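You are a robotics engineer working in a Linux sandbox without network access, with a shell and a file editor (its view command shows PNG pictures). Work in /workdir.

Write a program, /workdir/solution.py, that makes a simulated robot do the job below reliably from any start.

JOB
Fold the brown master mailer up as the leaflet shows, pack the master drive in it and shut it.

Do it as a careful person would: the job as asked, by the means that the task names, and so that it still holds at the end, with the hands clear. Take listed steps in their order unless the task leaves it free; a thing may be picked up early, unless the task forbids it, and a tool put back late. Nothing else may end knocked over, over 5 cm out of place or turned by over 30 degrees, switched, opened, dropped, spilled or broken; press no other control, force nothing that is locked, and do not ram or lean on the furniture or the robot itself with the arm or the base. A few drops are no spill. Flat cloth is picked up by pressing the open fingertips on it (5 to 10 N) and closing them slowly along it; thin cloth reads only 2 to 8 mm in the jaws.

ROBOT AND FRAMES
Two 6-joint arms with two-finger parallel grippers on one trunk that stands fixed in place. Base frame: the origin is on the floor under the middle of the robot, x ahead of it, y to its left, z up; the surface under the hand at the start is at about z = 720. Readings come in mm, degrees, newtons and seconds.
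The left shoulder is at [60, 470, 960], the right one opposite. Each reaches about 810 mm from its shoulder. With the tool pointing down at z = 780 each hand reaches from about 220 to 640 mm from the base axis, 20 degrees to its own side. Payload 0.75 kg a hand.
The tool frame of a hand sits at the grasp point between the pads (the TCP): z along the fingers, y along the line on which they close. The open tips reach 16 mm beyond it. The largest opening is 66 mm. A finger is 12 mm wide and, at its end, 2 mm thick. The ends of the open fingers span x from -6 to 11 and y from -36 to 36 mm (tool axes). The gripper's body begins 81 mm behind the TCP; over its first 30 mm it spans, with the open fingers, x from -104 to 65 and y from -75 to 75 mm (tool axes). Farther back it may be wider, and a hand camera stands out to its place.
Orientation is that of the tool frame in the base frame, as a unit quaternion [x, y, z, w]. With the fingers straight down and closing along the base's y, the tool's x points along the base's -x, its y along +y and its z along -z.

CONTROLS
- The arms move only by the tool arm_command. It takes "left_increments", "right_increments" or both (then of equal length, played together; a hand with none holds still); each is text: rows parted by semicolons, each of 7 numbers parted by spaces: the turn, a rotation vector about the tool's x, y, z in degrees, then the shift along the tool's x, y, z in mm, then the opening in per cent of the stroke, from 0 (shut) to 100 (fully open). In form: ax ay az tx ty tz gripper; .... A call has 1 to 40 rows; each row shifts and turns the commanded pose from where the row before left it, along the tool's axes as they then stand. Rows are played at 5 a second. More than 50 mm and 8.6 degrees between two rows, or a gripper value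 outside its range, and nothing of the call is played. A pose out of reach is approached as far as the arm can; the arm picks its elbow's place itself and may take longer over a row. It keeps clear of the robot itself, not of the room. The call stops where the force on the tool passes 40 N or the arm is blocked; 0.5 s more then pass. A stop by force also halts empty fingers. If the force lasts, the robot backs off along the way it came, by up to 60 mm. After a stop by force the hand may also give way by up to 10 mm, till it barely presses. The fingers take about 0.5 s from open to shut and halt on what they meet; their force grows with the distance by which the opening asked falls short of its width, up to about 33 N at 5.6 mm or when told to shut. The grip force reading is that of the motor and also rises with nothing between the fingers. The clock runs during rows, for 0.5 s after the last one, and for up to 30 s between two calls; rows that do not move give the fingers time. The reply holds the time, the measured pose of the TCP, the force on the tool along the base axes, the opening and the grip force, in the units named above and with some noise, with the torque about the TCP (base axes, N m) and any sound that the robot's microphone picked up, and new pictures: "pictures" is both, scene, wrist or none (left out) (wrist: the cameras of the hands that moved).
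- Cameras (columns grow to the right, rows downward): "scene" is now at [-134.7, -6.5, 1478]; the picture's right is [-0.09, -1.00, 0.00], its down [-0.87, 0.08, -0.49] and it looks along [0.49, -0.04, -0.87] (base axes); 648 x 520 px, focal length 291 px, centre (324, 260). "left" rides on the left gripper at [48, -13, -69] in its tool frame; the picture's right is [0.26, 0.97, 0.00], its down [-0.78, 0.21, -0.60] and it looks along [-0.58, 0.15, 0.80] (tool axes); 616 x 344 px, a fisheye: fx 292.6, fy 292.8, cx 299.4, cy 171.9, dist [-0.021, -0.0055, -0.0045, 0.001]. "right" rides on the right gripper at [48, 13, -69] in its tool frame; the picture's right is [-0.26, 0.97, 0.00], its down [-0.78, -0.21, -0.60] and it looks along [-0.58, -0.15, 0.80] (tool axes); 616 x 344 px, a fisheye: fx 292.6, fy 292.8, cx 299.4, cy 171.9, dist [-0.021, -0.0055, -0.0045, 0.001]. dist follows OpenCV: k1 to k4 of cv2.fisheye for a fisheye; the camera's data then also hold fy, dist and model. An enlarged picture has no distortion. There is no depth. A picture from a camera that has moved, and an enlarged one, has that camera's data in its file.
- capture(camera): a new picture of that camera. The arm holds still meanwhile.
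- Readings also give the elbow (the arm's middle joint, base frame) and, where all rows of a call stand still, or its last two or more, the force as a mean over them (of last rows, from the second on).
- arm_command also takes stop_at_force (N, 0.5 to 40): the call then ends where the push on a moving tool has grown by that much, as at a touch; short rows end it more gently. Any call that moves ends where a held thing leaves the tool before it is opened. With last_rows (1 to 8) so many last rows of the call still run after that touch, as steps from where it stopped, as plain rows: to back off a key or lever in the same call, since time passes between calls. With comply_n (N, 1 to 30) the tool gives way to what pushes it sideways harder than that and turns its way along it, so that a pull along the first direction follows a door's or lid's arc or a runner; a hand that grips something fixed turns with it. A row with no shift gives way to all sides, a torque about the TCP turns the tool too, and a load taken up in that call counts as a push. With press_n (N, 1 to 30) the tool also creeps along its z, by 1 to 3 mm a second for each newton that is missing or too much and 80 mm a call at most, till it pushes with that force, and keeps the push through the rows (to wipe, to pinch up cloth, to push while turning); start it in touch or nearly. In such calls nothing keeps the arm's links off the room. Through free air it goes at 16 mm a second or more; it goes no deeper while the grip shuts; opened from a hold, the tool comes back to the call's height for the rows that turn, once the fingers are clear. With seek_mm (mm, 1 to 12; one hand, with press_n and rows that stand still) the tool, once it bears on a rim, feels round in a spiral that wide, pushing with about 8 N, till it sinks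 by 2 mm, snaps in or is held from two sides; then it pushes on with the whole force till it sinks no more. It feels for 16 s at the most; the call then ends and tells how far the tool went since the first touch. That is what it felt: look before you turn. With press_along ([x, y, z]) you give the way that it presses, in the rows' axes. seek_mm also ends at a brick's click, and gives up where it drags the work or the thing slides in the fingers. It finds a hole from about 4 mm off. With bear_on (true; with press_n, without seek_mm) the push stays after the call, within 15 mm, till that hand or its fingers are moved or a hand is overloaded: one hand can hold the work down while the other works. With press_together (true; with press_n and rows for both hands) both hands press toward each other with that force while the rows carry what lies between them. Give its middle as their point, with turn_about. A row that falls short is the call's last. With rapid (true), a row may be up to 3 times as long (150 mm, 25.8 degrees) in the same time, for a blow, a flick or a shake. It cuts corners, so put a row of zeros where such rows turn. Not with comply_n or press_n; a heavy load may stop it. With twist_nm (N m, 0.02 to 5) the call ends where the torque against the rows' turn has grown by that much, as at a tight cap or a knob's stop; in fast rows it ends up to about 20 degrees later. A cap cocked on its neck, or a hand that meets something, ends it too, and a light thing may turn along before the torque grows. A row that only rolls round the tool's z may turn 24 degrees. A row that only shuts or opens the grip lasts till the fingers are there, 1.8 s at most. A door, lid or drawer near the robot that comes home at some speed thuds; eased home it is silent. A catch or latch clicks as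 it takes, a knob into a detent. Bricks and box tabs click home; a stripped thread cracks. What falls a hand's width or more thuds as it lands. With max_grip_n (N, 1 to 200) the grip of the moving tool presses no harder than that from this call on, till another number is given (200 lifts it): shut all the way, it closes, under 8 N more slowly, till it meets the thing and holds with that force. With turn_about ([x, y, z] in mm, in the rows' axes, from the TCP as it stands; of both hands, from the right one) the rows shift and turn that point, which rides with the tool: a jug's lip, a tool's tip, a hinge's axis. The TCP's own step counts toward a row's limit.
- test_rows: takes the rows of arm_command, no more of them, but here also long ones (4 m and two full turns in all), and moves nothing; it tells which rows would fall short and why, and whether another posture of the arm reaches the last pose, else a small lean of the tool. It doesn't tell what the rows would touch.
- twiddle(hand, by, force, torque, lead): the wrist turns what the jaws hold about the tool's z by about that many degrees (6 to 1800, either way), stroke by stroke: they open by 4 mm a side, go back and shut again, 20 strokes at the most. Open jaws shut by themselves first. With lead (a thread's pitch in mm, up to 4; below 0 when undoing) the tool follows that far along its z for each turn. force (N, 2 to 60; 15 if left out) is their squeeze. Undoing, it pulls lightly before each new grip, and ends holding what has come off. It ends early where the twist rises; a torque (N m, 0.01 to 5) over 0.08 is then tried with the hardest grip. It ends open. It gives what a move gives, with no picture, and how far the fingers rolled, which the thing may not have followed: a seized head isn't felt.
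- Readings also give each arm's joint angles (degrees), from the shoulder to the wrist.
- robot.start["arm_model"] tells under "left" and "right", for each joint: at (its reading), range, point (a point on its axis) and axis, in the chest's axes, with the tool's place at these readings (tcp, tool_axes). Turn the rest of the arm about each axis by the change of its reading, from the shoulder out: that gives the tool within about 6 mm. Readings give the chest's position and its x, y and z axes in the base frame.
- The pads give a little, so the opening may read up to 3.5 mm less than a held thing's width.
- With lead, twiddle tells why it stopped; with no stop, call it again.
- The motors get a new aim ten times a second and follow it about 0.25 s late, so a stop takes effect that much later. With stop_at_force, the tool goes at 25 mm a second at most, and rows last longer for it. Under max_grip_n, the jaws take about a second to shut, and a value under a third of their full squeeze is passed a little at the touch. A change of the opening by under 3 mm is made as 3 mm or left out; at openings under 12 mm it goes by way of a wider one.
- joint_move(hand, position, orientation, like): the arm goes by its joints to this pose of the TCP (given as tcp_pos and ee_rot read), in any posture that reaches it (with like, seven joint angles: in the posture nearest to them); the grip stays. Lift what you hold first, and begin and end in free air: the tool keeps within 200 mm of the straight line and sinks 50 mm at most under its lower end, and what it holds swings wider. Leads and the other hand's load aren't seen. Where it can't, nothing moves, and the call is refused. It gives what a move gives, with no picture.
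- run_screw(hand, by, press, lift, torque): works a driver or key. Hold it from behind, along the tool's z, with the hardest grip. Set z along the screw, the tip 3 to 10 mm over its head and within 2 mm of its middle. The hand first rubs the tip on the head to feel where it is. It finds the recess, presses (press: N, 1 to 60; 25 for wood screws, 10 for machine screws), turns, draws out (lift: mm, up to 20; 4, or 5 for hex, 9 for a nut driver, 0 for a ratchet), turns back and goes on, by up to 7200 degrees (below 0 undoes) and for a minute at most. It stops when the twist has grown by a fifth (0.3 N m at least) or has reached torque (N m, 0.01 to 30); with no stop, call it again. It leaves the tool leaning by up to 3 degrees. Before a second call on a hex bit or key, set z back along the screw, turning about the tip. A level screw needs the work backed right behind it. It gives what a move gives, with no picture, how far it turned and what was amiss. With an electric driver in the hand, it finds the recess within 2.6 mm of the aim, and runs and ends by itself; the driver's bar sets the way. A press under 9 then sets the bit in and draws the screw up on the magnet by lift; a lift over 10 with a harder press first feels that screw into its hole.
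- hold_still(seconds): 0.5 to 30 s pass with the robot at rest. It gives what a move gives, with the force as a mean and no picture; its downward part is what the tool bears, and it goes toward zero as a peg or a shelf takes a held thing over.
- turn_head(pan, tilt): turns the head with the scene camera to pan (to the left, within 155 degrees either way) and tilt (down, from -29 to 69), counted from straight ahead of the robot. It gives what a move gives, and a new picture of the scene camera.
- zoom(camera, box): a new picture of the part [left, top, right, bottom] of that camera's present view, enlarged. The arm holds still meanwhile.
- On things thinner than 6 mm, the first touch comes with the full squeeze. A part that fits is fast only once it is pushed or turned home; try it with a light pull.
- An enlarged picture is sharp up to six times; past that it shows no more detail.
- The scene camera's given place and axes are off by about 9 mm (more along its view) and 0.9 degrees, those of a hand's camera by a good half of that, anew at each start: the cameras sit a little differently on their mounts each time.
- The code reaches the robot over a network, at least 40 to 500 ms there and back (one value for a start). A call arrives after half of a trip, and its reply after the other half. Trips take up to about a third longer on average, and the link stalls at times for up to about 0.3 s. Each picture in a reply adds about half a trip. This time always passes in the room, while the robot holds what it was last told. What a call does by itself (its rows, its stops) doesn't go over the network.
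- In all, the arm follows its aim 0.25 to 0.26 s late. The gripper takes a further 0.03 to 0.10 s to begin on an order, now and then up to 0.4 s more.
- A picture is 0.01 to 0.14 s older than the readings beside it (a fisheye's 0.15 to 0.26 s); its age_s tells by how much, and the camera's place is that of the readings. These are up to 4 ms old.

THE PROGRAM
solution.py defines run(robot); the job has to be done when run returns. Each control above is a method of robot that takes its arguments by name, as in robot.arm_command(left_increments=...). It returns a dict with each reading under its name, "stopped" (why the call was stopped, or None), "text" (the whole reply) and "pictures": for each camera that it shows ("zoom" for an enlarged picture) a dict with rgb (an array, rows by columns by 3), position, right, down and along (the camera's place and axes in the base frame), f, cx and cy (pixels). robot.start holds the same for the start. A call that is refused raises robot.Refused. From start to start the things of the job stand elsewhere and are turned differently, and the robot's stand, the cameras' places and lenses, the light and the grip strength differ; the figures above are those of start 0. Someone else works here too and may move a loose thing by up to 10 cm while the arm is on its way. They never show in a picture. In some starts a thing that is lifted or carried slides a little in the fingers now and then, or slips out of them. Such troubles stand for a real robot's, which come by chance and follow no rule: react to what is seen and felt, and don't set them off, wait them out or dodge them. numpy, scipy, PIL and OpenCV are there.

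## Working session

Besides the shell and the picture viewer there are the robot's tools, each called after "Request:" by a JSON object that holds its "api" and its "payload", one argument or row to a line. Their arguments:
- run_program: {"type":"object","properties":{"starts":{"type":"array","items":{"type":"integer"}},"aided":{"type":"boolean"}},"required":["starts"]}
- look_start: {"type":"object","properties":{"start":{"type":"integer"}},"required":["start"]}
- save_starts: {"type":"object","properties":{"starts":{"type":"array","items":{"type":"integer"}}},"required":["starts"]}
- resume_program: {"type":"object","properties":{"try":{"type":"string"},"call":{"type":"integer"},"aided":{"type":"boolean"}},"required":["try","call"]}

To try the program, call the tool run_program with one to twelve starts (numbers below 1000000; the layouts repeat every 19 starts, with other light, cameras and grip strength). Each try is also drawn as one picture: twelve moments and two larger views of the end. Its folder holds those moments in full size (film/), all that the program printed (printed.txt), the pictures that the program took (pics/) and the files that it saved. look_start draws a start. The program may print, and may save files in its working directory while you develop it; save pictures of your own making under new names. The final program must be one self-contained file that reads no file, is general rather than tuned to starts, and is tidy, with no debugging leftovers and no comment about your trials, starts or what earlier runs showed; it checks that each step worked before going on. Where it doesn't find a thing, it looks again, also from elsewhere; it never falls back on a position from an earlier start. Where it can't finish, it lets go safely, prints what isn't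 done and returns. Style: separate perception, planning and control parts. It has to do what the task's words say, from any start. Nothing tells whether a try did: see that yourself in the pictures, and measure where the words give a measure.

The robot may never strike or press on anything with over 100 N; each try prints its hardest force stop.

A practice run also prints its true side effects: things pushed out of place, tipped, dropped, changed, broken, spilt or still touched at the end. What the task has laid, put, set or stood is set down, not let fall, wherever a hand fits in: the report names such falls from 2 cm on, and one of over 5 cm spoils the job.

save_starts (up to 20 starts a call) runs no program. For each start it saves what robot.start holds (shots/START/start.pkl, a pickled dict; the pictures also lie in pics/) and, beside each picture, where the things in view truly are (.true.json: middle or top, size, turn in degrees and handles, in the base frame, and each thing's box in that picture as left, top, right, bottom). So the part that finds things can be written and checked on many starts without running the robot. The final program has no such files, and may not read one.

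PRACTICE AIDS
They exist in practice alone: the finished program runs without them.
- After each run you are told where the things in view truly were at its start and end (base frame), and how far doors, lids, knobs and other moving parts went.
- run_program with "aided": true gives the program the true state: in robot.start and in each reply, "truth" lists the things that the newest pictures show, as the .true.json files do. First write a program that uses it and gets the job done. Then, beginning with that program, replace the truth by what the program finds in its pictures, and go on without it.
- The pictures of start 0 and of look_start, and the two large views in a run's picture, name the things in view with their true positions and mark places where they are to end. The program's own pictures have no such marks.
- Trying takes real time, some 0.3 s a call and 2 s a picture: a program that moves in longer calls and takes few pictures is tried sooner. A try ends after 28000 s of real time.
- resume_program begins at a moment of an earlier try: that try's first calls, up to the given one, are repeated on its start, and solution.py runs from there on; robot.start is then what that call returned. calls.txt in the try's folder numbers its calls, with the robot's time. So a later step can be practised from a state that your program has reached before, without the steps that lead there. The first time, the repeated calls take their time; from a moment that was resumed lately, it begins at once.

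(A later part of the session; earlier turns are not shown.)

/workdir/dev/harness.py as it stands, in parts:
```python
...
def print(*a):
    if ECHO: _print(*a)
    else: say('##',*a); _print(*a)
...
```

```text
truly, parts that move: brown master mailer right inner wall turns from 90 (shut) to 0 (open) degrees: 0 at the start, -6.4 to 99.8 on the way, 98.5 at the end; brown master mailer right wall top turns from 90 (shut) to 0 (open) degrees: 0 at the start, -8.6 to 99.3 on the way, 80.7 at the end; brown master mailer left outer wall turns from 90 (shut) to 0 (open) degrees: -0 at the start, -0.1 to 90.5 on the way, 89.6 at the end; brown master mailer left back ear turns from 90 (shut) to 0 (open) degrees: 0 at the start, -41.4 to 164.8 on the way, 89.5 at the end; brown master mailer back wall turns from 90 (shut) to 0 (open) degrees: -0 at the start, -0.1 to 92.4 on the way, 91.4 at the end; brown master mailer right outer wall turns from 90 (shut) to 0 (open) degrees: -0 at the start, -0 to 90.5 on the way, 89.5 at the end; brown master mailer left wall top turns from 90 (shut) to 0 (open) degrees: 0 at the start, 0 to 99.5 on the way, 79.2 at the end; brown master mailer right back ear turns from 90 (shut) to 0 (open) degrees: 0 at the start, -19.6 to 164.7 on the way, 89.5 at the end
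The mailer is folded, packed and shut.

start 2010: the program ran to its end; ended at 621 s after 243 calls; force stops 0; side effects: none; picture: runs/053_start2010/film.png
truly, at the start (base frame, mm): brown master mailer middle [290.0, 245.0, 721.0], turned -53.0 degrees; master drive middle [440.0, 25.0, 730.0], turned 52.0 degrees; brown master mailer inside top [293.0, 247.0, 723.0], turned -53.0 degrees; brown master mailer right front ear middle [290.0, 108.0, 721.0], turned to -0.0 degrees (shut 90.0, open 0.0); brown master mailer right inner wall middle [394.0, 105.0, 721.0], turned to 0.0 degrees (shut 90.0, open 0.0); brown master mailer right wall top middle [377.0, 129.0, 721.0], turned to 0.0 degrees (shut 90.0, open 0.0); brown master mailer right outer wall middle [359.0, 153.0, 721.0], turned to -0.0 degrees (shut 90.0, open 0.0); brown master mailer left back ear middle [290.0, 382.0, 721.0], turned to 0.0 degrees (shut 90.0, open 0.0); brown master mailer left lid wing middle [365.0, 421.0, 721.0], turned to 0.0 degrees (shut 90.0, open 0.0); brown master mailer left wall top middle [204.0, 361.0, 721.0], turned to 0.0 degrees (shut 90.0, open 0.0); brown master mailer left outer wall middle [221.0, 337.0, 721.0], turned to -0.0 degrees (shut 90.0, open 0.0); brown master mailer left inner wall middle [186.0, 385.0, 721.0], turned to 0.0 degrees (shut 90.0, open 0.0); brown master mailer front wall middle [224.0, 195.0, 721.0], turned to 0.0 degrees (shut 90.0, open 0.0); brown master mailer back wall middle [357.0, 294.0, 721.0], turned to -0.0 degrees (shut 90.0, open 0.0); brown master mailer lid middle [422.0, 343.0, 721.0], turned to -0.0 degrees (shut 90.0, open 0.0); brown master mailer right back ear middle [421.0, 206.0, 721.0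], turned to 0.0 degrees (shut 90.0, open 0.0)
truly, at the end (base frame, mm): brown master mailer middle [361.0, 57.0, 721.0], turned -81.0 degrees; master drive middle [366.0, 51.0, 733.0], turned 98.0 degrees; brown master mailer inside top [365.0, 57.0, 723.0], turned -81.0 degrees; microphone sleeve middle [400.0, -245.0, 768.0], turned -90.0 degrees; microphone grille middle [220.0, -245.0, 753.0], turned -90.0 degrees; microphone capsule middle [310.0, -245.0, 745.0], turned -90.0 degrees; valve microphone chassis middle [330.0, -385.0, 796.0], turned -90.0 degrees; brown master mailer left wall top middle [347.0, 141.0, 775.0], turned to 79.6 degrees (shut 90.0, open 0.0); brown master mailer left outer wall middle [347.0, 144.0, 748.0], turned to 89.6 degrees (shut 90.0, open 0.0); brown master mailer left inner wall middle [348.0, 137.0, 750.0], turned to 99.5 degrees (shut 90.0, open 0.0); brown master mailer left front ear middle [316.0, 136.0, 747.0], turned to 89.5 degrees (shut 90.0, open 0.0); brown master mailer left lid wing middle [349.0, 130.0, 753.0], turned to 98.9 degrees (shut 90.0, open 0.0); brown master mailer left back ear middle [378.0, 146.0, 746.0], turned to 89.5 degrees (shut 90.0, open 0.0); brown master mailer right wall top middle [374.0, -27.0, 775.0], turned to 81.7 degrees (shut 90.0, open 0.0); brown master mailer right front ear middle [342.0, -32.0, 747.0], turned to 89.5 degrees (shut 90.0, open 0.0); brown master mailer right outer wall middle [375.0, -31.0, 748.0], turned to 89.5 degrees (shut 90.0, open 0.0)
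truly, parts that move: brown master mailer right front ear turns from 90 (shut) to 0 (open) degrees: -0 at the start, -21.6 to 172 on the way, 89.5 at the end; brown master mailer right inner wall turns from 90 (shut) to 0 (open) degrees: 0 at the start, -6.3 to 98.9 on the way, 97.5 at the end; brown master mailer right wall top turns from 90 (shut) to 0 (open) degrees: 0 at the start, -8.8 to 98.6 on the way, 81.7 at the end; brown master mailer right outer wall turns from 90 (shut) to 0 (open) degrees: -0 at the start, -0 to 90.6 on the way, 89.5 at the end; brown master mailer left back ear turns from 90 (shut) to 0 (open) degrees: 0 at the start, -39.7 to 163.4 on the way, 89.5 at the end; brown master mailer left lid wing turns from 90 (shut) to 0 (open) degrees: 0 at the start, -34.4 to 172 on the way, 98.9 at the end; brown master mailer left wall top turns from 90 (shut) to 0 (open) degrees: 0 at the start, 0 to 98.6 on the way, 79.6 at the end; brown master mailer left outer wall turns from 90 (shut) to 0 (open) degrees: -0 at the start, -0.1 to 90.5 on the way, 89.6 at the end
The mailer is folded, packed and shut.

start 2011: the program ran to its end; ended at 598 s after 253 calls; force stops 0; side effects: none; picture: runs/053_start2011/film.png
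truly, at the start (base frame, mm): brown master mailer middle [307.0, 159.0, 721.0], turned -63.0 degrees; master drive middle [294.0, -136.0, 730.0], turned -26.0 degrees; brown master mailer inside top [311.0, 161.0, 723.0], turned -63.0 degrees; brown master mailer right inner wall middle [387.0, 4.0, 721.0], turned to 0.0 degrees (shut 90.0, open 0.0); brown master mailer right wall top middle [373.0, 30.0, 721.0], turned to 0.0 degrees (shut 90.0, open 0.0); brown master mailer right front ear middle [285.0, 24.0, 721.0], turned to -0.0 degrees (shut 90.0, open 0.0); brown master mailer right outer wall middle [360.0, 57.0, 721.0], turned to -0.0 degrees (shut 90.0, open 0.0); brown master mailer right back ear middle [430.0, 99.0, 721.0], turned to 0.0 degrees (shut 90.0, open 0.0); brown master mailer left lid wing middle [411.0, 321.0, 721.0], turned to 0.0 degrees (shut 90.0, open 0.0); brown master mailer left back ear middle [330.0, 294.0, 721.0], turned to 0.0 degrees (shut 90.0, open 0.0); brown master mailer front wall middle [234.0, 121.0, 721.0], turned to 0.0 degrees (shut 90.0, open 0.0); microphone sleeve middle [400.0, -295.0, 768.0], turned -90.0 degrees; brown master mailer left wall top middle [241.0, 288.0, 721.0], turned to 0.0 degrees (shut 90.0, open 0.0); brown master mailer left inner wall middle [228.0, 314.0, 721.0], turned to 0.0 degrees (shut 90.0, open 0.0); brown master mailer left outer wall middle [255.0, 262.0, 721.0], turned to -0.0 degrees (shut 90.0, open 0.0); brown master mailer lid middle [453.0, 234.0, 721.0], turned to -0.0 degrees (shut 90.0, open 0.0)
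truly, at the end (base frame, mm): brown master mailer middle [351.0, 50.0, 721.0], turned -87.0 degrees; master drive middle [354.0, 47.0, 733.0], turned -87.0 degrees; brown master mailer inside top [355.0, 50.0, 723.0], turned -87.0 degrees; microphone sleeve middle [400.0, -295.0, 768.0], turned -90.0 degrees; microphone grille middle [220.0, -295.0, 753.0], turned -90.0 degrees; microphone capsule middle [310.0, -295.0, 745.0], turned -90.0 degrees; brown master mailer left wall top middle [346.0, 135.0, 775.0], turned to 80.1 degrees (shut 90.0, open 0.0); valve microphone chassis middle [330.0, -435.0, 796.0], turned -90.0 degrees; brown master mailer left outer wall middle [346.0, 138.0, 748.0], turned to 89.6 degrees (shut 90.0, open 0.0); brown master mailer left front ear middle [314.0, 133.0, 747.0], turned to 89.5 degrees (shut 90.0, open 0.0); brown master mailer left inner wall middle [346.0, 131.0, 750.0], turned to 99.0 degrees (shut 90.0, open 0.0); brown master mailer left lid wing middle [347.0, 124.0, 753.0], turned to 98.9 degrees (shut 90.0, open 0.0); brown master mailer left back ear middle [377.0, 137.0, 746.0], turned to 89.5 degrees (shut 90.0, open 0.0); brown master mailer right wall top middle [356.0, -35.0, 775.0], turned to 80.8 degrees (shut 90.0, open 0.0); brown master mailer right front ear middle [324.0, -37.0, 747.0], turned to 89.5 degrees (shut 90.0, open 0.0); brown master mailer right outer wall middle [356.0, -38.0, 748.0], turned to 89.5 degrees (shut 90.0, open 0.0)
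truly, parts that move: brown master mailer right inner wall turns from 90 (shut) to 0 (open) degrees: 0 at the start, -5 to 99.9 on the way, 98.3 at the end; brown master mailer right wall top turns from 90 (shut) to 0 (open) degrees: 0 at the start, -7.4 to 98.9 on the way, 80.8 at the end; brown master mailer right front ear turns from 90 (shut) to 0 (open) degrees: -0 at the start, -25.7 to 172 on the way, 89.5 at the end; brown master mailer right outer wall turns from 90 (shut) to 0 (open) degrees: -0 at the start, -0.1 to 90.5 on the way, 89.5 at the end; brown master mailer right back ear turns from 90 (shut) to 0 (open) degrees: 0 at the start, -22.3 to 168 on the way, 89.5 at the end; brown master mailer left lid wing turns from 90 (shut) to 0 (open) degrees: 0 at the start, -31.8 to 172 on the way, 98.9 at the end; brown master mailer left back ear turns from 90 (shut) to 0 (open) degrees: 0 at the start, -47.7 to 164.8 on the way, 89.5 at the end; brown master mailer front wall turns from 90 (shut) to 0 (open) degrees: 0 at the start, 0 to 147.4 on the way, 89.3 at the end
The mailer is folded, packed and shut.

start 2013: the program ran to its end; ended at 664 s after 264 calls; force stops 0; side effects: none; picture: runs/053_start2013/film.png
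truly, at the start (base frame, mm): brown master mailer middle [339.0, 217.0, 721.0], turned -109.0 degrees; master drive middle [331.0, -109.0, 730.0], turned -55.0 degrees; brown master mailer inside top [343.0, 215.0, 723.0], turned -109.0 degrees; brown master mailer left inner wall middle [395.0, 382.0, 721.0], turned to 0.0 degrees (shut 90.0, open 0.0); brown master mailer left wall top middle [385.0, 354.0, 721.0], turned to 0.0 degrees (shut 90.0, open 0.0); brown master mailer left outer wall middle [376.0, 326.0, 721.0], turned to -0.0 degrees (shut 90.0, open 0.0); brown master mailer left back ear middle [452.0, 294.0, 721.0], turned to 0.0 degrees (shut 90.0, open 0.0); brown master mailer left front ear middle [297.0, 346.0, 721.0], turned to -0.0 degrees (shut 90.0, open 0.0); brown master mailer left lid wing middle [527.0, 255.0, 721.0], turned to 0.0 degrees (shut 90.0, open 0.0); brown master mailer right inner wall middle [284.0, 51.0, 721.0], turned to 0.0 degrees (shut 90.0, open 0.0); brown master mailer right wall top middle [293.0, 79.0, 721.0], turned to 0.0 degrees (shut 90.0, open 0.0); brown master mailer back wall middle [418.0, 190.0, 721.0], turned to -0.0 degrees (shut 90.0, open 0.0); brown master mailer right outer wall middle [303.0, 107.0, 721.0], turned to -0.0 degrees (shut 90.0, open 0.0); brown master mailer right back ear middle [382.0, 87.0, 721.0], turned to 0.0 degrees (shut 90.0, open 0.0); brown master mailer front wall middle [261.0, 243.0, 721.0], turned to 0.0 degrees (shut 90.0, open 0.0); brown master mailer right front ear middle [227.0, 139.0, 721.0], turned to -0.0 degrees (shut 90.0, open 0.0)
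truly, at the end (base frame, mm): brown master mailer middle [346.0, 52.0, 721.0], turned -88.0 degrees; brown master mailer inside top [350.0, 53.0, 723.0], turned -88.0 degrees; microphone grille middle [270.0, -245.0, 753.0], turned -90.0 degrees; microphone capsule middle [360.0, -245.0, 745.0], turned -90.0 degrees; microphone sleeve middle [450.0, -245.0, 768.0], turned -90.0 degrees; valve microphone chassis middle [380.0, -385.0, 796.0], turned -90.0 degrees; brown master mailer left wall top middle [343.0, 138.0, 775.0], turned to 79.6 degrees (shut 90.0, open 0.0); brown master mailer left outer wall middle [343.0, 141.0, 748.0], turned to 89.6 degrees (shut 90.0, open 0.0); brown master mailer left front ear middle [311.0, 137.0, 747.0], turned to 89.5 degrees (shut 90.0, open 0.0); brown master mailer left inner wall middle [343.0, 134.0, 750.0], turned to 99.5 degrees (shut 90.0, open 0.0); brown master mailer left lid wing middle [343.0, 126.0, 753.0], turned to 98.9 degrees (shut 90.0, open 0.0); brown master mailer left back ear middle [374.0, 139.0, 746.0], turned to 89.5 degrees (shut 90.0, open 0.0); brown master mailer right wall top middle [348.0, -33.0, 775.0], turned to 80.3 degrees (shut 90.0, open 0.0); brown master mailer right outer wall middle [348.0, -36.0, 748.0], turned to 89.6 degrees (shut 90.0, open 0.0); brown master mailer right front ear middle [316.0, -34.0, 747.0], turned to 89.5 degrees (shut 90.0, open 0.0); brown master mailer right inner wall middle [348.0, -29.0, 750.0], turned to 98.8 degrees (shut 90.0, open 0.0)
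truly, parts that move: brown master mailer left inner wall turns from 90 (shut) to 0 (open) degrees: 0 at the start, 0 to 100.9 on the way, 99.5 at the end; brown master mailer left wall top turns from 90 (shut) to 0 (open) degrees: 0 at the start, 0 to 99.5 on the way, 79.6 at the end; brown master mailer left outer wall turns from 90 (shut) to 0 (open) degrees: -0 at the start, -0 to 90.5 on the way, 89.6 at the end; brown master mailer left back ear turns from 90 (shut) to 0 (open) degrees: 0 at the start, -33.2 to 161.1 on the way, 89.5 at the end; brown master mailer left front ear turns from 90 (shut) to 0 (open) degrees: -0 at the start, -37.9 to 162.5 on the way, 89.5 at the end; brown master mailer left lid wing turns from 90 (shut) to 0 (open) degrees: 0 at the start, -33.5 to 172 on the way, 98.9 at the end; brown master mailer right inner wall turns from 90 (shut) to 0 (open) degrees: 0 at the start, -7 to 100.5 on the way, 98.8 at the end; brown master mailer right wall top turns from 90 (shut) to 0 (open) degrees: 0 at the start, -9.4 to 98.5 on the way, 80.3 at the end
raising the front wall: the front wall does not stay up
The mailer is folded, packed and shut.

start 2016: the program ran to its end; ended at 667 s after 259 calls; force stops 0; side effects: none; picture: runs/053_start2016/film.png
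truly, at the start (base frame, mm): brown master mailer middle [319.0, 124.0, 721.0], turned -61.0 degrees; master drive middle [305.0, -241.0, 730.0], turned 24.0 degrees; brown master mailer inside top [322.0, 126.0, 723.0], turned -61.0 degrees; brown master mailer right inner wall middle [402.0, -29.0, 721.0], turned to 0.0 degrees (shut 90.0, open 0.0); brown master mailer back wall middle [392.0, 164.0, 721.0], turned to -0.0 degrees (shut 90.0, open 0.0); brown master mailer right wall top middle [388.0, -3.0, 721.0], turned to 0.0 degrees (shut 90.0, open 0.0); brown master mailer left back ear middle [338.0, 260.0, 721.0], turned to 0.0 degrees (shut 90.0, open 0.0); brown master mailer lid middle [463.0, 203.0, 721.0], turned to -0.0 degrees (shut 90.0, open 0.0); brown master mailer left lid wing middle [418.0, 288.0, 721.0], turned to 0.0 degrees (shut 90.0, open 0.0); brown master mailer right front ear middle [300.0, -11.0, 721.0], turned to -0.0 degrees (shut 90.0, open 0.0); brown master mailer left outer wall middle [264.0, 225.0, 721.0], turned to -0.0 degrees (shut 90.0, open 0.0); brown master mailer right outer wall middle [374.0, 23.0, 721.0], turned to -0.0 degrees (shut 90.0, open 0.0); brown master mailer left wall top middle [249.0, 251.0, 721.0], turned to 0.0 degrees (shut 90.0, open 0.0); brown master mailer right back ear middle [443.0, 67.0, 721.0], turned to 0.0 degrees (shut 90.0, open 0.0); microphone sleeve middle [400.0, -395.0, 768.0], turned -90.0 degrees; brown master mailer right lid wing middle [510.0, 119.0, 721.0], turned to 0.0 degrees (shut 90.0, open 0.0)
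truly, at the end (base frame, mm): brown master mailer middle [354.0, 40.0, 721.0], turned -89.0 degrees; master drive middle [361.0, 35.0, 733.0], turned 92.0 degrees; brown master mailer inside top [358.0, 40.0, 723.0], turned -89.0 degrees; microphone sleeve middle [400.0, -395.0, 768.0], turned -90.0 degrees; microphone grille middle [220.0, -395.0, 753.0], turned -90.0 degrees; microphone capsule middle [310.0, -395.0, 745.0], turned -90.0 degrees; brown master mailer left wall top middle [353.0, 126.0, 775.0], turned to 79.2 degrees (shut 90.0, open 0.0); brown master mailer left outer wall middle [353.0, 129.0, 748.0], turned to 89.6 degrees (shut 90.0, open 0.0); brown master mailer left front ear middle [320.0, 125.0, 747.0], turned to 89.5 degrees (shut 90.0, open 0.0); brown master mailer left inner wall middle [353.0, 122.0, 750.0], turned to 99.9 degrees (shut 90.0, open 0.0); brown master mailer left lid wing middle [353.0, 114.0, 753.0], turned to 99.6 degrees (shut 90.0, open 0.0); brown master mailer left back ear middle [384.0, 126.0, 746.0], turned to 89.5 degrees (shut 90.0, open 0.0); brown master mailer right wall top middle [356.0, -45.0, 775.0], turned to 81.6 degrees (shut 90.0, open 0.0); brown master mailer right front ear middle [324.0, -45.0, 747.0], turned to 89.5 degrees (shut 90.0, open 0.0); brown master mailer right outer wall middle [356.0, -48.0, 748.0], turned to 89.5 degrees (shut 90.0, open 0.0); brown master mailer right inner wall middle [356.0, -41.0, 749.0], turned to 97.6 degrees (shut 90.0, open 0.0)
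truly, parts that move: brown master mailer right inner wall turns from 90 (shut) to 0 (open) degrees: 0 at the start, -5.8 to 110.8 on the way, 97.6 at the end; brown master mailer back wall turns from 90 (shut) to 0 (open) degrees: -0 at the start, -0.1 to 92.4 on the way, 91.3 at the end; brown master mailer right wall top turns from 90 (shut) to 0 (open) degrees: 0 at the start, -7.9 to 98.8 on the way, 81.6 at the end; brown master mailer left back ear turns from 90 (shut) to 0 (open) degrees: 0 at the start, -41.8 to 161.3 on the way, 89.5 at the end; brown master mailer lid turns from 90 (shut) to 0 (open) degrees: -0 at the start, -75.1 to 91.1 on the way, 91.1 at the end; brown master mailer left lid wing turns from 90 (shut) to 0 (open) degrees: 0 at the start, -35.4 to 172 on the way, 99.6 at the end; brown master mailer right front ear turns from 90 (shut) to 0 (open) degrees: -0 at the start, -19.9 to 172 on the way, 89.5 at the end; brown master mailer left outer wall turns from 90 (shut) to 0 (open) degrees: -0 at the start, -0.1 to 90.6 on the way, 89.6 at the end
laying the blank out: the drive has moved
The mailer is folded, packed and shut.

start 2018: the program ran to its end; ended at 670 s after 260 calls; force stops 0; side effects: none; picture: runs/053_start2018/film.png
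truly, at the start (base frame, mm): brown master mailer middle [293.0, 35.0, 721.0], turned -111.0 degrees; master drive middle [366.0, -249.0, 730.0], turned 8.0 degrees; brown master mailer inside top [297.0, 34.0, 723.0], turned -111.0 degrees; brown master mailer front wall middle [215.0, 64.0, 721.0], turned to 0.0 degrees (shut 90.0, open 0.0); brown master mailer left outer wall middle [333.0, 143.0, 721.0], turned to -0.0 degrees (shut 90.0, open 0.0); brown master mailer back wall middle [371.0, 6.0, 721.0], turned to -0.0 degrees (shut 90.0, open 0.0); brown master mailer left front ear middle [255.0, 166.0, 721.0], turned to -0.0 degrees (shut 90.0, open 0.0); brown master mailer left wall top middle [344.0, 171.0, 721.0], turned to 0.0 degrees (shut 90.0, open 0.0); brown master mailer right outer wall middle [253.0, -73.0, 721.0], turned to -0.0 degrees (shut 90.0, open 0.0); brown master mailer left back ear middle [408.0, 109.0, 721.0], turned to 0.0 degrees (shut 90.0, open 0.0); brown master mailer right front ear middle [178.0, -39.0, 721.0], turned to -0.0 degrees (shut 90.0, open 0.0); brown master mailer right back ear middle [331.0, -96.0, 721.0], turned to 0.0 degrees (shut 90.0, open 0.0); brown master mailer right lid wing middle [414.0, -113.0, 721.0], turned to 0.0 degrees (shut 90.0, open 0.0); microphone sleeve middle [400.0, -445.0, 768.0], turned -90.0 degrees; brown master mailer left inner wall middle [354.0, 198.0, 721.0], turned to 0.0 degrees (shut 90.0, open 0.0); brown master mailer right inner wall middle [232.0, -128.0, 721.0], turned to 0.0 degrees (shut 90.0, open 0.0)
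truly, at the end (base frame, mm): brown master mailer middle [339.0, 46.0, 721.0], turned -90.0 degrees; master drive middle [338.0, 45.0, 733.0], turned 90.0 degrees; brown master mailer inside top [343.0, 46.0, 723.0], turned -90.0 degrees; brown master mailer left wall top middle [339.0, 131.0, 775.0], turned to 84.2 degrees (shut 90.0, open 0.0); microphone grille middle [220.0, -445.0, 753.0], turned -90.0 degrees; microphone sleeve middle [400.0, -445.0, 768.0], turned -90.0 degrees; microphone capsule middle [310.0, -445.0, 745.0], turned -90.0 degrees; brown master mailer left outer wall middle [339.0, 135.0, 748.0], turned to 89.5 degrees (shut 90.0, open 0.0); brown master mailer right wall top middle [340.0, -39.0, 775.0], turned to 84.2 degrees (shut 90.0, open 0.0); brown master mailer left front ear middle [307.0, 131.0, 747.0], turned to 89.5 degrees (shut 90.0, open 0.0); brown master mailer left inner wall middle [339.0, 127.0, 749.0], turned to 95.0 degrees (shut 90.0, open 0.0); brown master mailer left lid wing middle [339.0, 120.0, 753.0], turned to 100.2 degrees (shut 90.0, open 0.0); brown master mailer left back ear middle [370.0, 131.0, 746.0], turned to 89.5 degrees (shut 90.0, open 0.0); brown master mailer right outer wall middle [340.0, -43.0, 748.0], turned to 89.5 degrees (shut 90.0, open 0.0); brown master mailer right front ear middle [308.0, -39.0, 747.0], turned to 89.5 degrees (shut 90.0, open 0.0); brown master mailer right inner wall middle [340.0, -35.0, 749.0], turned to 95.0 degrees (shut 90.0, open 0.0)
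truly, parts that move: brown master mailer front wall turns from 90 (shut) to 0 (open) degrees: 0 at the start, -0.1 to 147.7 on the way, 89.1 at the end; brown master mailer left outer wall turns from 90 (shut) to 0 (open) degrees: -0 at the start, -2.4 to 90.6 on the way, 89.5 at the end; brown master mailer back wall turns from 90 (shut) to 0 (open) degrees: -0 at the start, -0.1 to 97.7 on the way, 91.3 at the end; brown master mailer left front ear turns from 90 (shut) to 0 (open) degrees: -0 at the start, -26.6 to 155.4 on the way, 89.5 at the end; brown master mailer left wall top turns from 90 (shut) to 0 (open) degrees: 0 at the start, 0 to 99.5 on the way, 84.2 at the end; brown master mailer right outer wall turns from 90 (shut) to 0 (open) degrees: -0 at the start, -0.1 to 90.6 on the way, 89.5 at the end; brown master mailer left back ear turns from 90 (shut) to 0 (open) degrees: 0 at the start, -40.4 to 165.3 on the way, 89.5 at the end; brown master mailer right front ear turns from 90 (shut) to 0 (open) degrees: -0 at the start, -26.6 to 172 on the way, 89.5 at the end
folding the left ears in: the back ear does not stay in
The mailer is folded, packed and shut.
```

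```bash
cd /workdir; python3 - <<'E'
from PIL import Image,ImageDraw
import glob
p=sorted(glob.glob('runs/053_start2007/pics/*_zoom.png'))
q=sorted(glob.glob('runs/053_start2013/pics/*_zoom.png'))
print([x[-12:-9] for x in p[-14:]]); print([x[-12:-9] for x in q[34:48]])
fs=[p[-9],p[-5],p[-1]]
im=Image.new('RGB',(1296,347))
for i,f in enumerate(fs):
    t=Image.open(f).convert('RGB').resize((432,347),Image.LANCZOS); ImageDraw.Draw(t).text((4,4),f[-12:-9],fill=(255,0,0))
    im.paste(t,((i%3)*432,(i//3)*347))
im.save('/tmp/a.png')
E
```

```text
['084', '095', '106', '108', '112', '120', '131', '133', '136', '145', '155', '157', '161', '169']
['110', '120', '131', '133', '136', '145', '155', '157', '161', '169', '171', '174', '178', '183']
```

View /tmp/a.png

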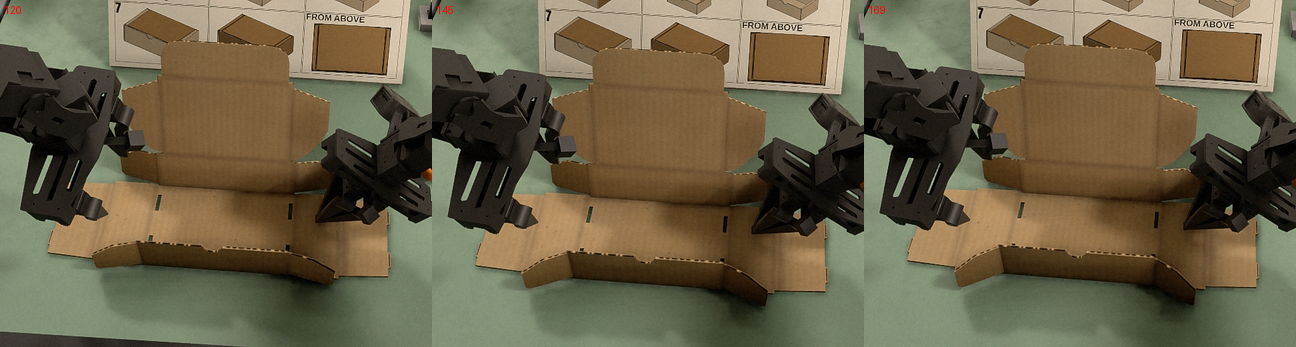

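```bash
cd /workdir; ls; wc -l src/*.py; ls runs/053_start2005 runs/053_start2005/pics; cat runs/053_start2005/printed.txt
```

```text
__pycache__
dev
old
pics
runs
shots
solution.py
src
start0
  126 src/a_math.py
   81 src/b_model.py
   93 src/c_arm.py
  438 src/d_see.py
  384 src/e_plan.py
  163 src/f_rig.py
  574 src/g_job.py
 1859 total
runs/053_start2005:
calls.txt
film
film.png
pics
printed.txt
solution.py

runs/053_start2005/pics:
000_left.json
000_left.png
000_right.json
000_right.png
000_scene.json
000_scene.png
005_scene.json
005_scene.png
006_zoom.json
006_zoom.png
007_zoom.json
007_zoom.png
010_zoom.json
010_zoom.png
012_zoom.json
012_zoom.png
015_zoom.json
015_zoom.png
017_zoom.json
017_zoom.png
020_zoom.json
020_zoom.png
022_zoom.json
022_zoom.png
025_zoom.json
025_zoom.png
027_zoom.json
027_zoom.png
030_zoom.json
030_zoom.png
031_zoom.json
031_zoom.png
032_zoom.json
032_zoom.png
033_zoom.json
033_zoom.png
034_zoom.json
034_zoom.png
035_zoom.json
035_zoom.png
036_zoom.json
036_zoom.png
037_zoom.json
037_zoom.png
039_zoom.json
039_zoom.png
044_zoom.json
044_zoom.png
054_zoom.json
054_zoom.png
055_zoom.json
055_zoom.png
056_zoom.json
056_zoom.png
058_zoom.json
058_zoom.png
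066_zoom.json
066_zoom.png
068_zoom.json
068_zoom.png
076_zoom.json
076_zoom.png
079_zoom.json
079_zoom.png
083_zoom.json
083_zoom.png
086_zoom.json
086_zoom.png
090_zoom.json
090_zoom.png
097_zoom.json
097_zoom.png
104_zoom.json
104_zoom.png
111_zoom.json
111_zoom.png
113_zoom.json
113_zoom.png
123_zoom.json
123_zoom.png
134_zoom.json
134_zoom.png
136_zoom.json
136_zoom.png
139_zoom.json
139_zoom.png
148_zoom.json
148_zoom.png
151_zoom.json
151_zoom.png
153_zoom.json
153_zoom.png
158_zoom.json
158_zoom.png
162_zoom.json
162_zoom.png
166_zoom.json
166_zoom.png
168_zoom.json
168_zoom.png
172_zoom.json
172_zoom.png
177_zoom.json
177_zoom.png
181_zoom.json
181_zoom.png
195_zoom.json
195_zoom.png
199_zoom.json
199_zoom.png
201_zoom.json
201_zoom.png
212_zoom.json
212_zoom.png
218_zoom.json
218_zoom.png
225_zoom.json
225_zoom.png
228_zoom.json
228_zoom.png
231_zoom.json
231_zoom.png
234_zoom.json
234_zoom.png
240_zoom.json
240_zoom.png
246_zoom.json
246_zoom.png
254_zoom.json
254_zoom.png
257_zoom.json
257_zoom.png
258_zoom.json
258_zoom.png
259_zoom.json
259_zoom.png
260_zoom.json
260_zoom.png
263_zoom.json
263_zoom.png
275_zoom.json
275_zoom.png
277_zoom.json
277_zoom.png
278_zoom.json
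278_zoom.png
279_zoom.json
279_zoom.png
280_zoom.json
280_zoom.png
282_zoom.json
282_zoom.png
290_zoom.json
290_zoom.png
291_zoom.json
291_zoom.png
294_zoom.json
294_zoom.png
302_zoom.json
302_zoom.png
303_zoom.json
303_zoom.png
304_zoom.json
304_zoom.png
305_zoom.json
305_zoom.png
314_zoom.json
314_zoom.png
317_zoom.json
317_zoom.png
packing the drive: the fingers missed the drive
packing the drive: the drive is not in the box
packing the drive: it found no way there; nothing moved
clearing the left hand: it found no way there; nothing moved
clearing the left hand: it found no way there; nothing moved
clearing the left hand: it found no way there; nothing moved
Not done: packing the drive, shutting the lid
```

```bash
cd /workdir; cat src/a_math.py src/b_model.py src/c_arm.py
```

```text
"""Fold the roll-end mailer, pack the drive in it and shut it.

Parts: geometry and models, perception, planning (tool paths) and control.
Lengths are in mm, angles in degrees and forces in newtons.
"""
import copy
import itertools
import re

import cv2
import numpy as np
from scipy.ndimage import map_coordinates
from scipy.spatial.transform import Rotation

# ======================================================================
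# Geometry
# ======================================================================

TABLE_Z = 720.0
UP = np.array([0.0, 0.0, 1.0])
LEFT, RIGHT = -1, 1


class Trouble(Exception):
    """A step could not be done."""


class Slip(Trouble):
    """A move was stopped because a held thing left the fingers."""


def require(condition, problem):
    if not condition:
        raise Trouble(problem)


def steps(first, last, size):
    return np.linspace(first, last, max(1, int(np.ceil(abs(last - first) / size))) + 1)


def sind(a):
    return np.sin(np.radians(a))


def cosd(a):
    return np.cos(np.radians(a))


def unit(v):
    v = np.asarray(v, float)
    return v / np.linalg.norm(v)


def at_most(v, length):
    return v * length / max(length, np.linalg.norm(v))


def cross(a, b):
    return np.array([a[1] * b[2] - a[2] * b[1], a[2] * b[0] - a[0] * b[2], a[0] * b[1] - a[1] * b[0]])


def wrap(angle, period=360.0):
    return (angle + period / 2) % period - period / 2


def frame(rot=np.eye(3), pos=(0, 0, 0)):
    out = np.eye(4)
    out[:3, :3], out[:3, 3] = rot, pos
    return out


def shift(*pos):
    return frame(pos=pos)


def turn(axis, angle, about=(0, 0, 0)):
    """Turn by an angle about a unit axis through a point."""
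    x, y, z = axis
    skew = np.array([[0, -z, y], [z, 0, -x], [-y, x, 0]], float)
    rot = np.eye(3) + sind(angle) * skew + (1 - cosd(angle)) * skew @ skew
    return frame(rot, about - rot @ about)


def inverse(pose):
    return frame(pose[:3, :3].T, -pose[:3, :3].T @ pose[:3, 3])


def apply(pose, points):
    return np.asarray(points, float) @ pose[:3, :3].T + pose[:3, 3]


def rotvec(rot):
    return np.degrees(Rotation.from_matrix(rot).as_rotvec())


def spin(vector):
    return Rotation.from_rotvec(np.radians(vector)).as_matrix()


def on_table(x, y, yaw):
    return shift(x, y, TABLE_Z) @ turn(UP, yaw)


def yaw_of(pose):
    return np.degrees(np.arctan2(pose[1, 0], pose[0, 0]))


def part_way(start, goal, part):
    """A pose on the table, between two others."""
    x, y = start[:2, 3] + (goal[:2, 3] - start[:2, 3]) * part
    return on_table(x, y, yaw_of(start) + yaw_of(inverse(start) @ goal) * part)


def near(pose, other, distance, angle):
    between = inverse(pose) @ other
    return np.linalg.norm(between[:3, 3]) < distance and abs(yaw_of(between)) < angle


def block(xs, ys, zs):
    return np.array(list(itertools.product(xs, ys, zs)), float)


def filled(corners):
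    """The corners of a convex solid, and points between them."""
    return np.vstack([(corners[:, None] * part + corners * (1 - part)).reshape(-1, 3) for part in (0.25, 0.5)])


# ======================================================================
# The mailer and the drive: u runs to the right, v towards the lid, z up from the table
# ======================================================================

CARD = 3.0
MID = CARD / 2
HALF_LENGTH, HALF_WIDTH, WALL = 88.3, 56.5, 53.0
LID_HINGE, TUCK_HINGE = 109.6, 219.2
EAR_HINGE, WING_HINGE, WING_EDGE, SIDE_EDGE = 84.8, 77.0, 119.5, 197.0
TOP_HINGE, INNER_HINGE = 141.2, 148.1
FRONT, BACK = -1, 1
EAR = {FRONT: "front ear", BACK: "back ear"}
DRIVE = np.vstack([block((-43, 43), (-22, 22), (5, 16)) + 5 * unit(outward)
                   for outward in block(*[(-1, 0, 1)] * 3) if outward.any()])
CUT_EDGES = {"front": block(steps(-82, 82, 2), [-109.5], [MID]),
             **{(EAR[FRONT], side): block(side * steps(94, 112, 1), [-106.5], [MID]) for side in (LEFT, RIGHT)}}


def mirrored(outline):
    return [(-u, v) for u, v in reversed(outline)]


def whole(half):
    return half + mirrored(half)


def make_panels():
    """Panel name -> (parent, point on its crease, outward direction, outline in the flat blank)."""
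    panels = {
        "base": (None, None, None, whole([(88.3, -56.5), (88.3, 56.5)])),
        "front": ("base", (0, -HALF_WIDTH), (0, -1),
                  whole([(0.1, -99), (5, -100.5), (8.6, -104), (10.2, -109.5), (84.8, -109.5), (84.8, -56.5)])),
        "back": ("base", (0, HALF_WIDTH), (0, 1), whole([(84.8, 56.5), (84.8, 109.6)])),
        "lid": ("back", (0, LID_HINGE), (0, 1), whole([(77, 109.6), (77, 219.2)])),
        "tuck": ("lid", (0, TUCK_HINGE), (0, 1),
                 whole([(71.5, 219.2), (71.5, 245), (69, 254), (62, 262), (52, 266)])),
    }
    ear = [(84.8, 59.6), (132, 59.6), (135.6, 63), (135.6, 91.5), (111, 105.8), (84.8, 107.5)]
    right_half = {
        "back ear": ("back", EAR_HINGE, ear),
        "front ear": ("front", EAR_HINGE, [(u, -v) for u, v in reversed(ear)]),
        "outer": ("base", HALF_LENGTH, [(88.3, -58), (141.2, -58), (141.2, 58), (88.3, 58)]),
        "top": ("outer", TOP_HINGE, [(141.2, -54.5), (148.1, -54.5), (148.1, 54.5), (141.2, 54.5)]),
        "inner": ("top", INNER_HINGE, [(148.1, -54.5), (197, -51.3), (197, 51.3), (148.1, 54.5)]),
        "wing": ("lid", WING_HINGE, [(77, 113), (88, 114.5), (101, 128), (111, 142.5), (119.5, 158.5),
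                                     (119.5, 198), (77, 213)]),
    }
    for side in (LEFT, RIGHT):
        for name, (parent, hinge, outline) in right_half.items():
            parent = (parent, side) if parent in right_half else parent
            panels[name, side] = (parent, (side * hinge, 0), (side, 0), outline if side > 0 else mirrored(outline))
    return panels


PANELS = make_panels()


def panel_pose(name, angles):
    """Takes points of the flat blank to where they lie at these crease angles."""
    parent, hinge, outward, _ = PANELS[name]
    if parent is None:
        return np.eye(4)
    fold = turn((outward[1], -outward[0], 0), angles.get(name, 0.0), np.array([*hinge, MID]))
    return panel_pose(parent, angles) @ fold


def panel_point(name, angles, u, v, z=0.0):
    return apply(panel_pose(name, angles), (u, v, z))


def slab(outline, low, high):
    return np.array([(u, v, z) for z in (low, high) for u, v in outline], float)


SLABS = {name: slab(panel[3], 0, CARD) for name, panel in PANELS.items()}


def mailer_solids(pose, angles):
    return [apply(pose @ panel_pose(name, angles), corners) for name, corners in SLABS.items()]


# ======================================================================
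# The arms
# ======================================================================

HAND = {LEFT: "left", RIGHT: "right"}
TIP = np.array([3.0, 0.0, 16.0])
STROKE = 66.0
JOINTS = [0, 1, 3, 4, 5, 6]
STIFFNESS = np.radians([80, 265, 227, 60, 100, 30]) * 1000  # N mm per degree
BENCH = on_table(380, 30, -90)  # the middle of the space that both hands reach, with axes like the mailer's
PLATFORM = block((60, 178), (-380, 380), (760, 833))
HAND_BODY = [block((-27, 27), (-76, 76), (-102, -72)), block((-30, 30), (-30, 30), (-230, -100)),
             block((-115, -25), (-24, 24), (-144, -97)), block((25, 66), (-22, 22), (-93, -62))]
FINGER_SECTIONS = [(16, (-2, 8), (0, 1.5)), (-20, (-15, 15.3), (4, 18)), (-75, (-26, 35), (5, 32))]


def hand_solids(gap):
    """Convex parts of a hand in its tool frame; the first two are the fingertips."""
    return [np.vstack([block(xs, finger * (np.array(ys) + gap / 2), [z]) for z, xs, ys in FINGER_SECTIONS[i:i + 2]])
            for i in (0, 1) for finger in (1, -1)] + HAND_BODY


OPEN_HAND = np.unique(np.vstack([filled(part) for part in hand_solids(STROKE)]), axis=0)


class Kinematics:
    """Forward and inverse kinematics of one arm, from the robot's own arm model."""

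    def __init__(self, model, chest):
        self.home = np.array(model["at"])[JOINTS]
        self.points = np.array(model["point"])[JOINTS] + chest
        self.axes = np.array([unit(model["axis"][j]) for j in JOINTS])
        self.limits = np.array(model["range"])[JOINTS]
        left, _, right = np.linalg.svd(np.array(model["tool_axes"]).T)
        self.tool = frame(left @ right, np.array(model["tcp"]) + chest)

    def corrected(self, offsets):
        """The same arm, with joints that truly stand by these angles beyond their readings."""
        arm = copy.copy(self)
        arm.home = self.home - offsets
        return arm

    def chain(self, q):
        """The tool's pose, and each joint's axis and a point on it."""
        pose, axes, points = np.eye(4), [], []
        for axis, point, angle in zip(self.axes, self.points, q - self.home):
            axes.append(pose[:3, :3] @ axis)
            points.append(apply(pose, point))
            pose = pose @ turn(axis, angle, point)
        return pose @ self.tool, np.array(axes), np.array(points)

    def solve(self, goal, q):
        """Joint angles for a tool pose, next to q, and the distance by which they miss it."""
        q = np.array(q, float)
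        for _ in range(60):
            pose, axes, points = self.chain(q)
            error = np.r_[goal[:3, 3] - pose[:3, 3], 200 * np.radians(rotvec(goal[:3, :3] @ pose[:3, :3].T))]
            if np.abs(error).max() < 0.01:
                break
            jacobian = np.vstack([np.cross(axes, pose[:3, 3] - points).T, 200 * axes.T])
            step = np.degrees(np.linalg.solve(jacobian.T @ jacobian + 4 * np.eye(6), jacobian.T @ error))
            q += step * min(1.0, 17 / np.abs(step).max())
        return q, np.abs(error).max()

    def follow(self, goal, q):
        """Joint angles for a tool pose, next to q, and whether the arm can take them."""
        q, miss = self.solve(goal, q)
        low, high = self.limits.T
        return q, miss < 0.5 and q[2] > 8 and (q > low + 2).all() and (q < high - 2).all()

    def posture(self, goal):
        """Joint angles for a tool pose with the wrist bent down, and whether the arm can take them."""
        for roll in (0, 120, -120):
            q = self.solve(goal, (40, 35, 85, 20, 65, roll))[0]
            q, fits = self.follow(goal, np.r_[q[:5], wrap(q[5])])
            if fits and q[4] > 0:
                return q, True
        return q, False

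    def droop(self, q):
        """Per joint: how far it sags under the arm's weight, and half the width of its friction band."""
        pose, axes, points = self.chain(q)
        mass = [0.7 * points[4] + 0.3 * pose[:3, 3] if j < 3 else pose[:3, 3] for j in range(6)]
        lever = np.array([cross(mass[j] - points[j], (0, 0, -1)) @ axes[j] for j in range(6)])
        sag = np.array([0, lever[1] / 453, lever[2] / 541, 0.04 + 0.0038 * lever[3], -0.03, 0.04])
        band = np.array([0.13, abs(lever[1]) / 579, abs(lever[2]) / 541, 0.32, 0.22, 0.22])
        return sag, band

    def give(self, q, force, at):
        """How far each joint gives way when a point of the tool pushes with this force."""
        pose, axes, points = self.chain(q)
        return np.cross(axes, apply(pose, at) - points) @ force / STIFFNESS
```

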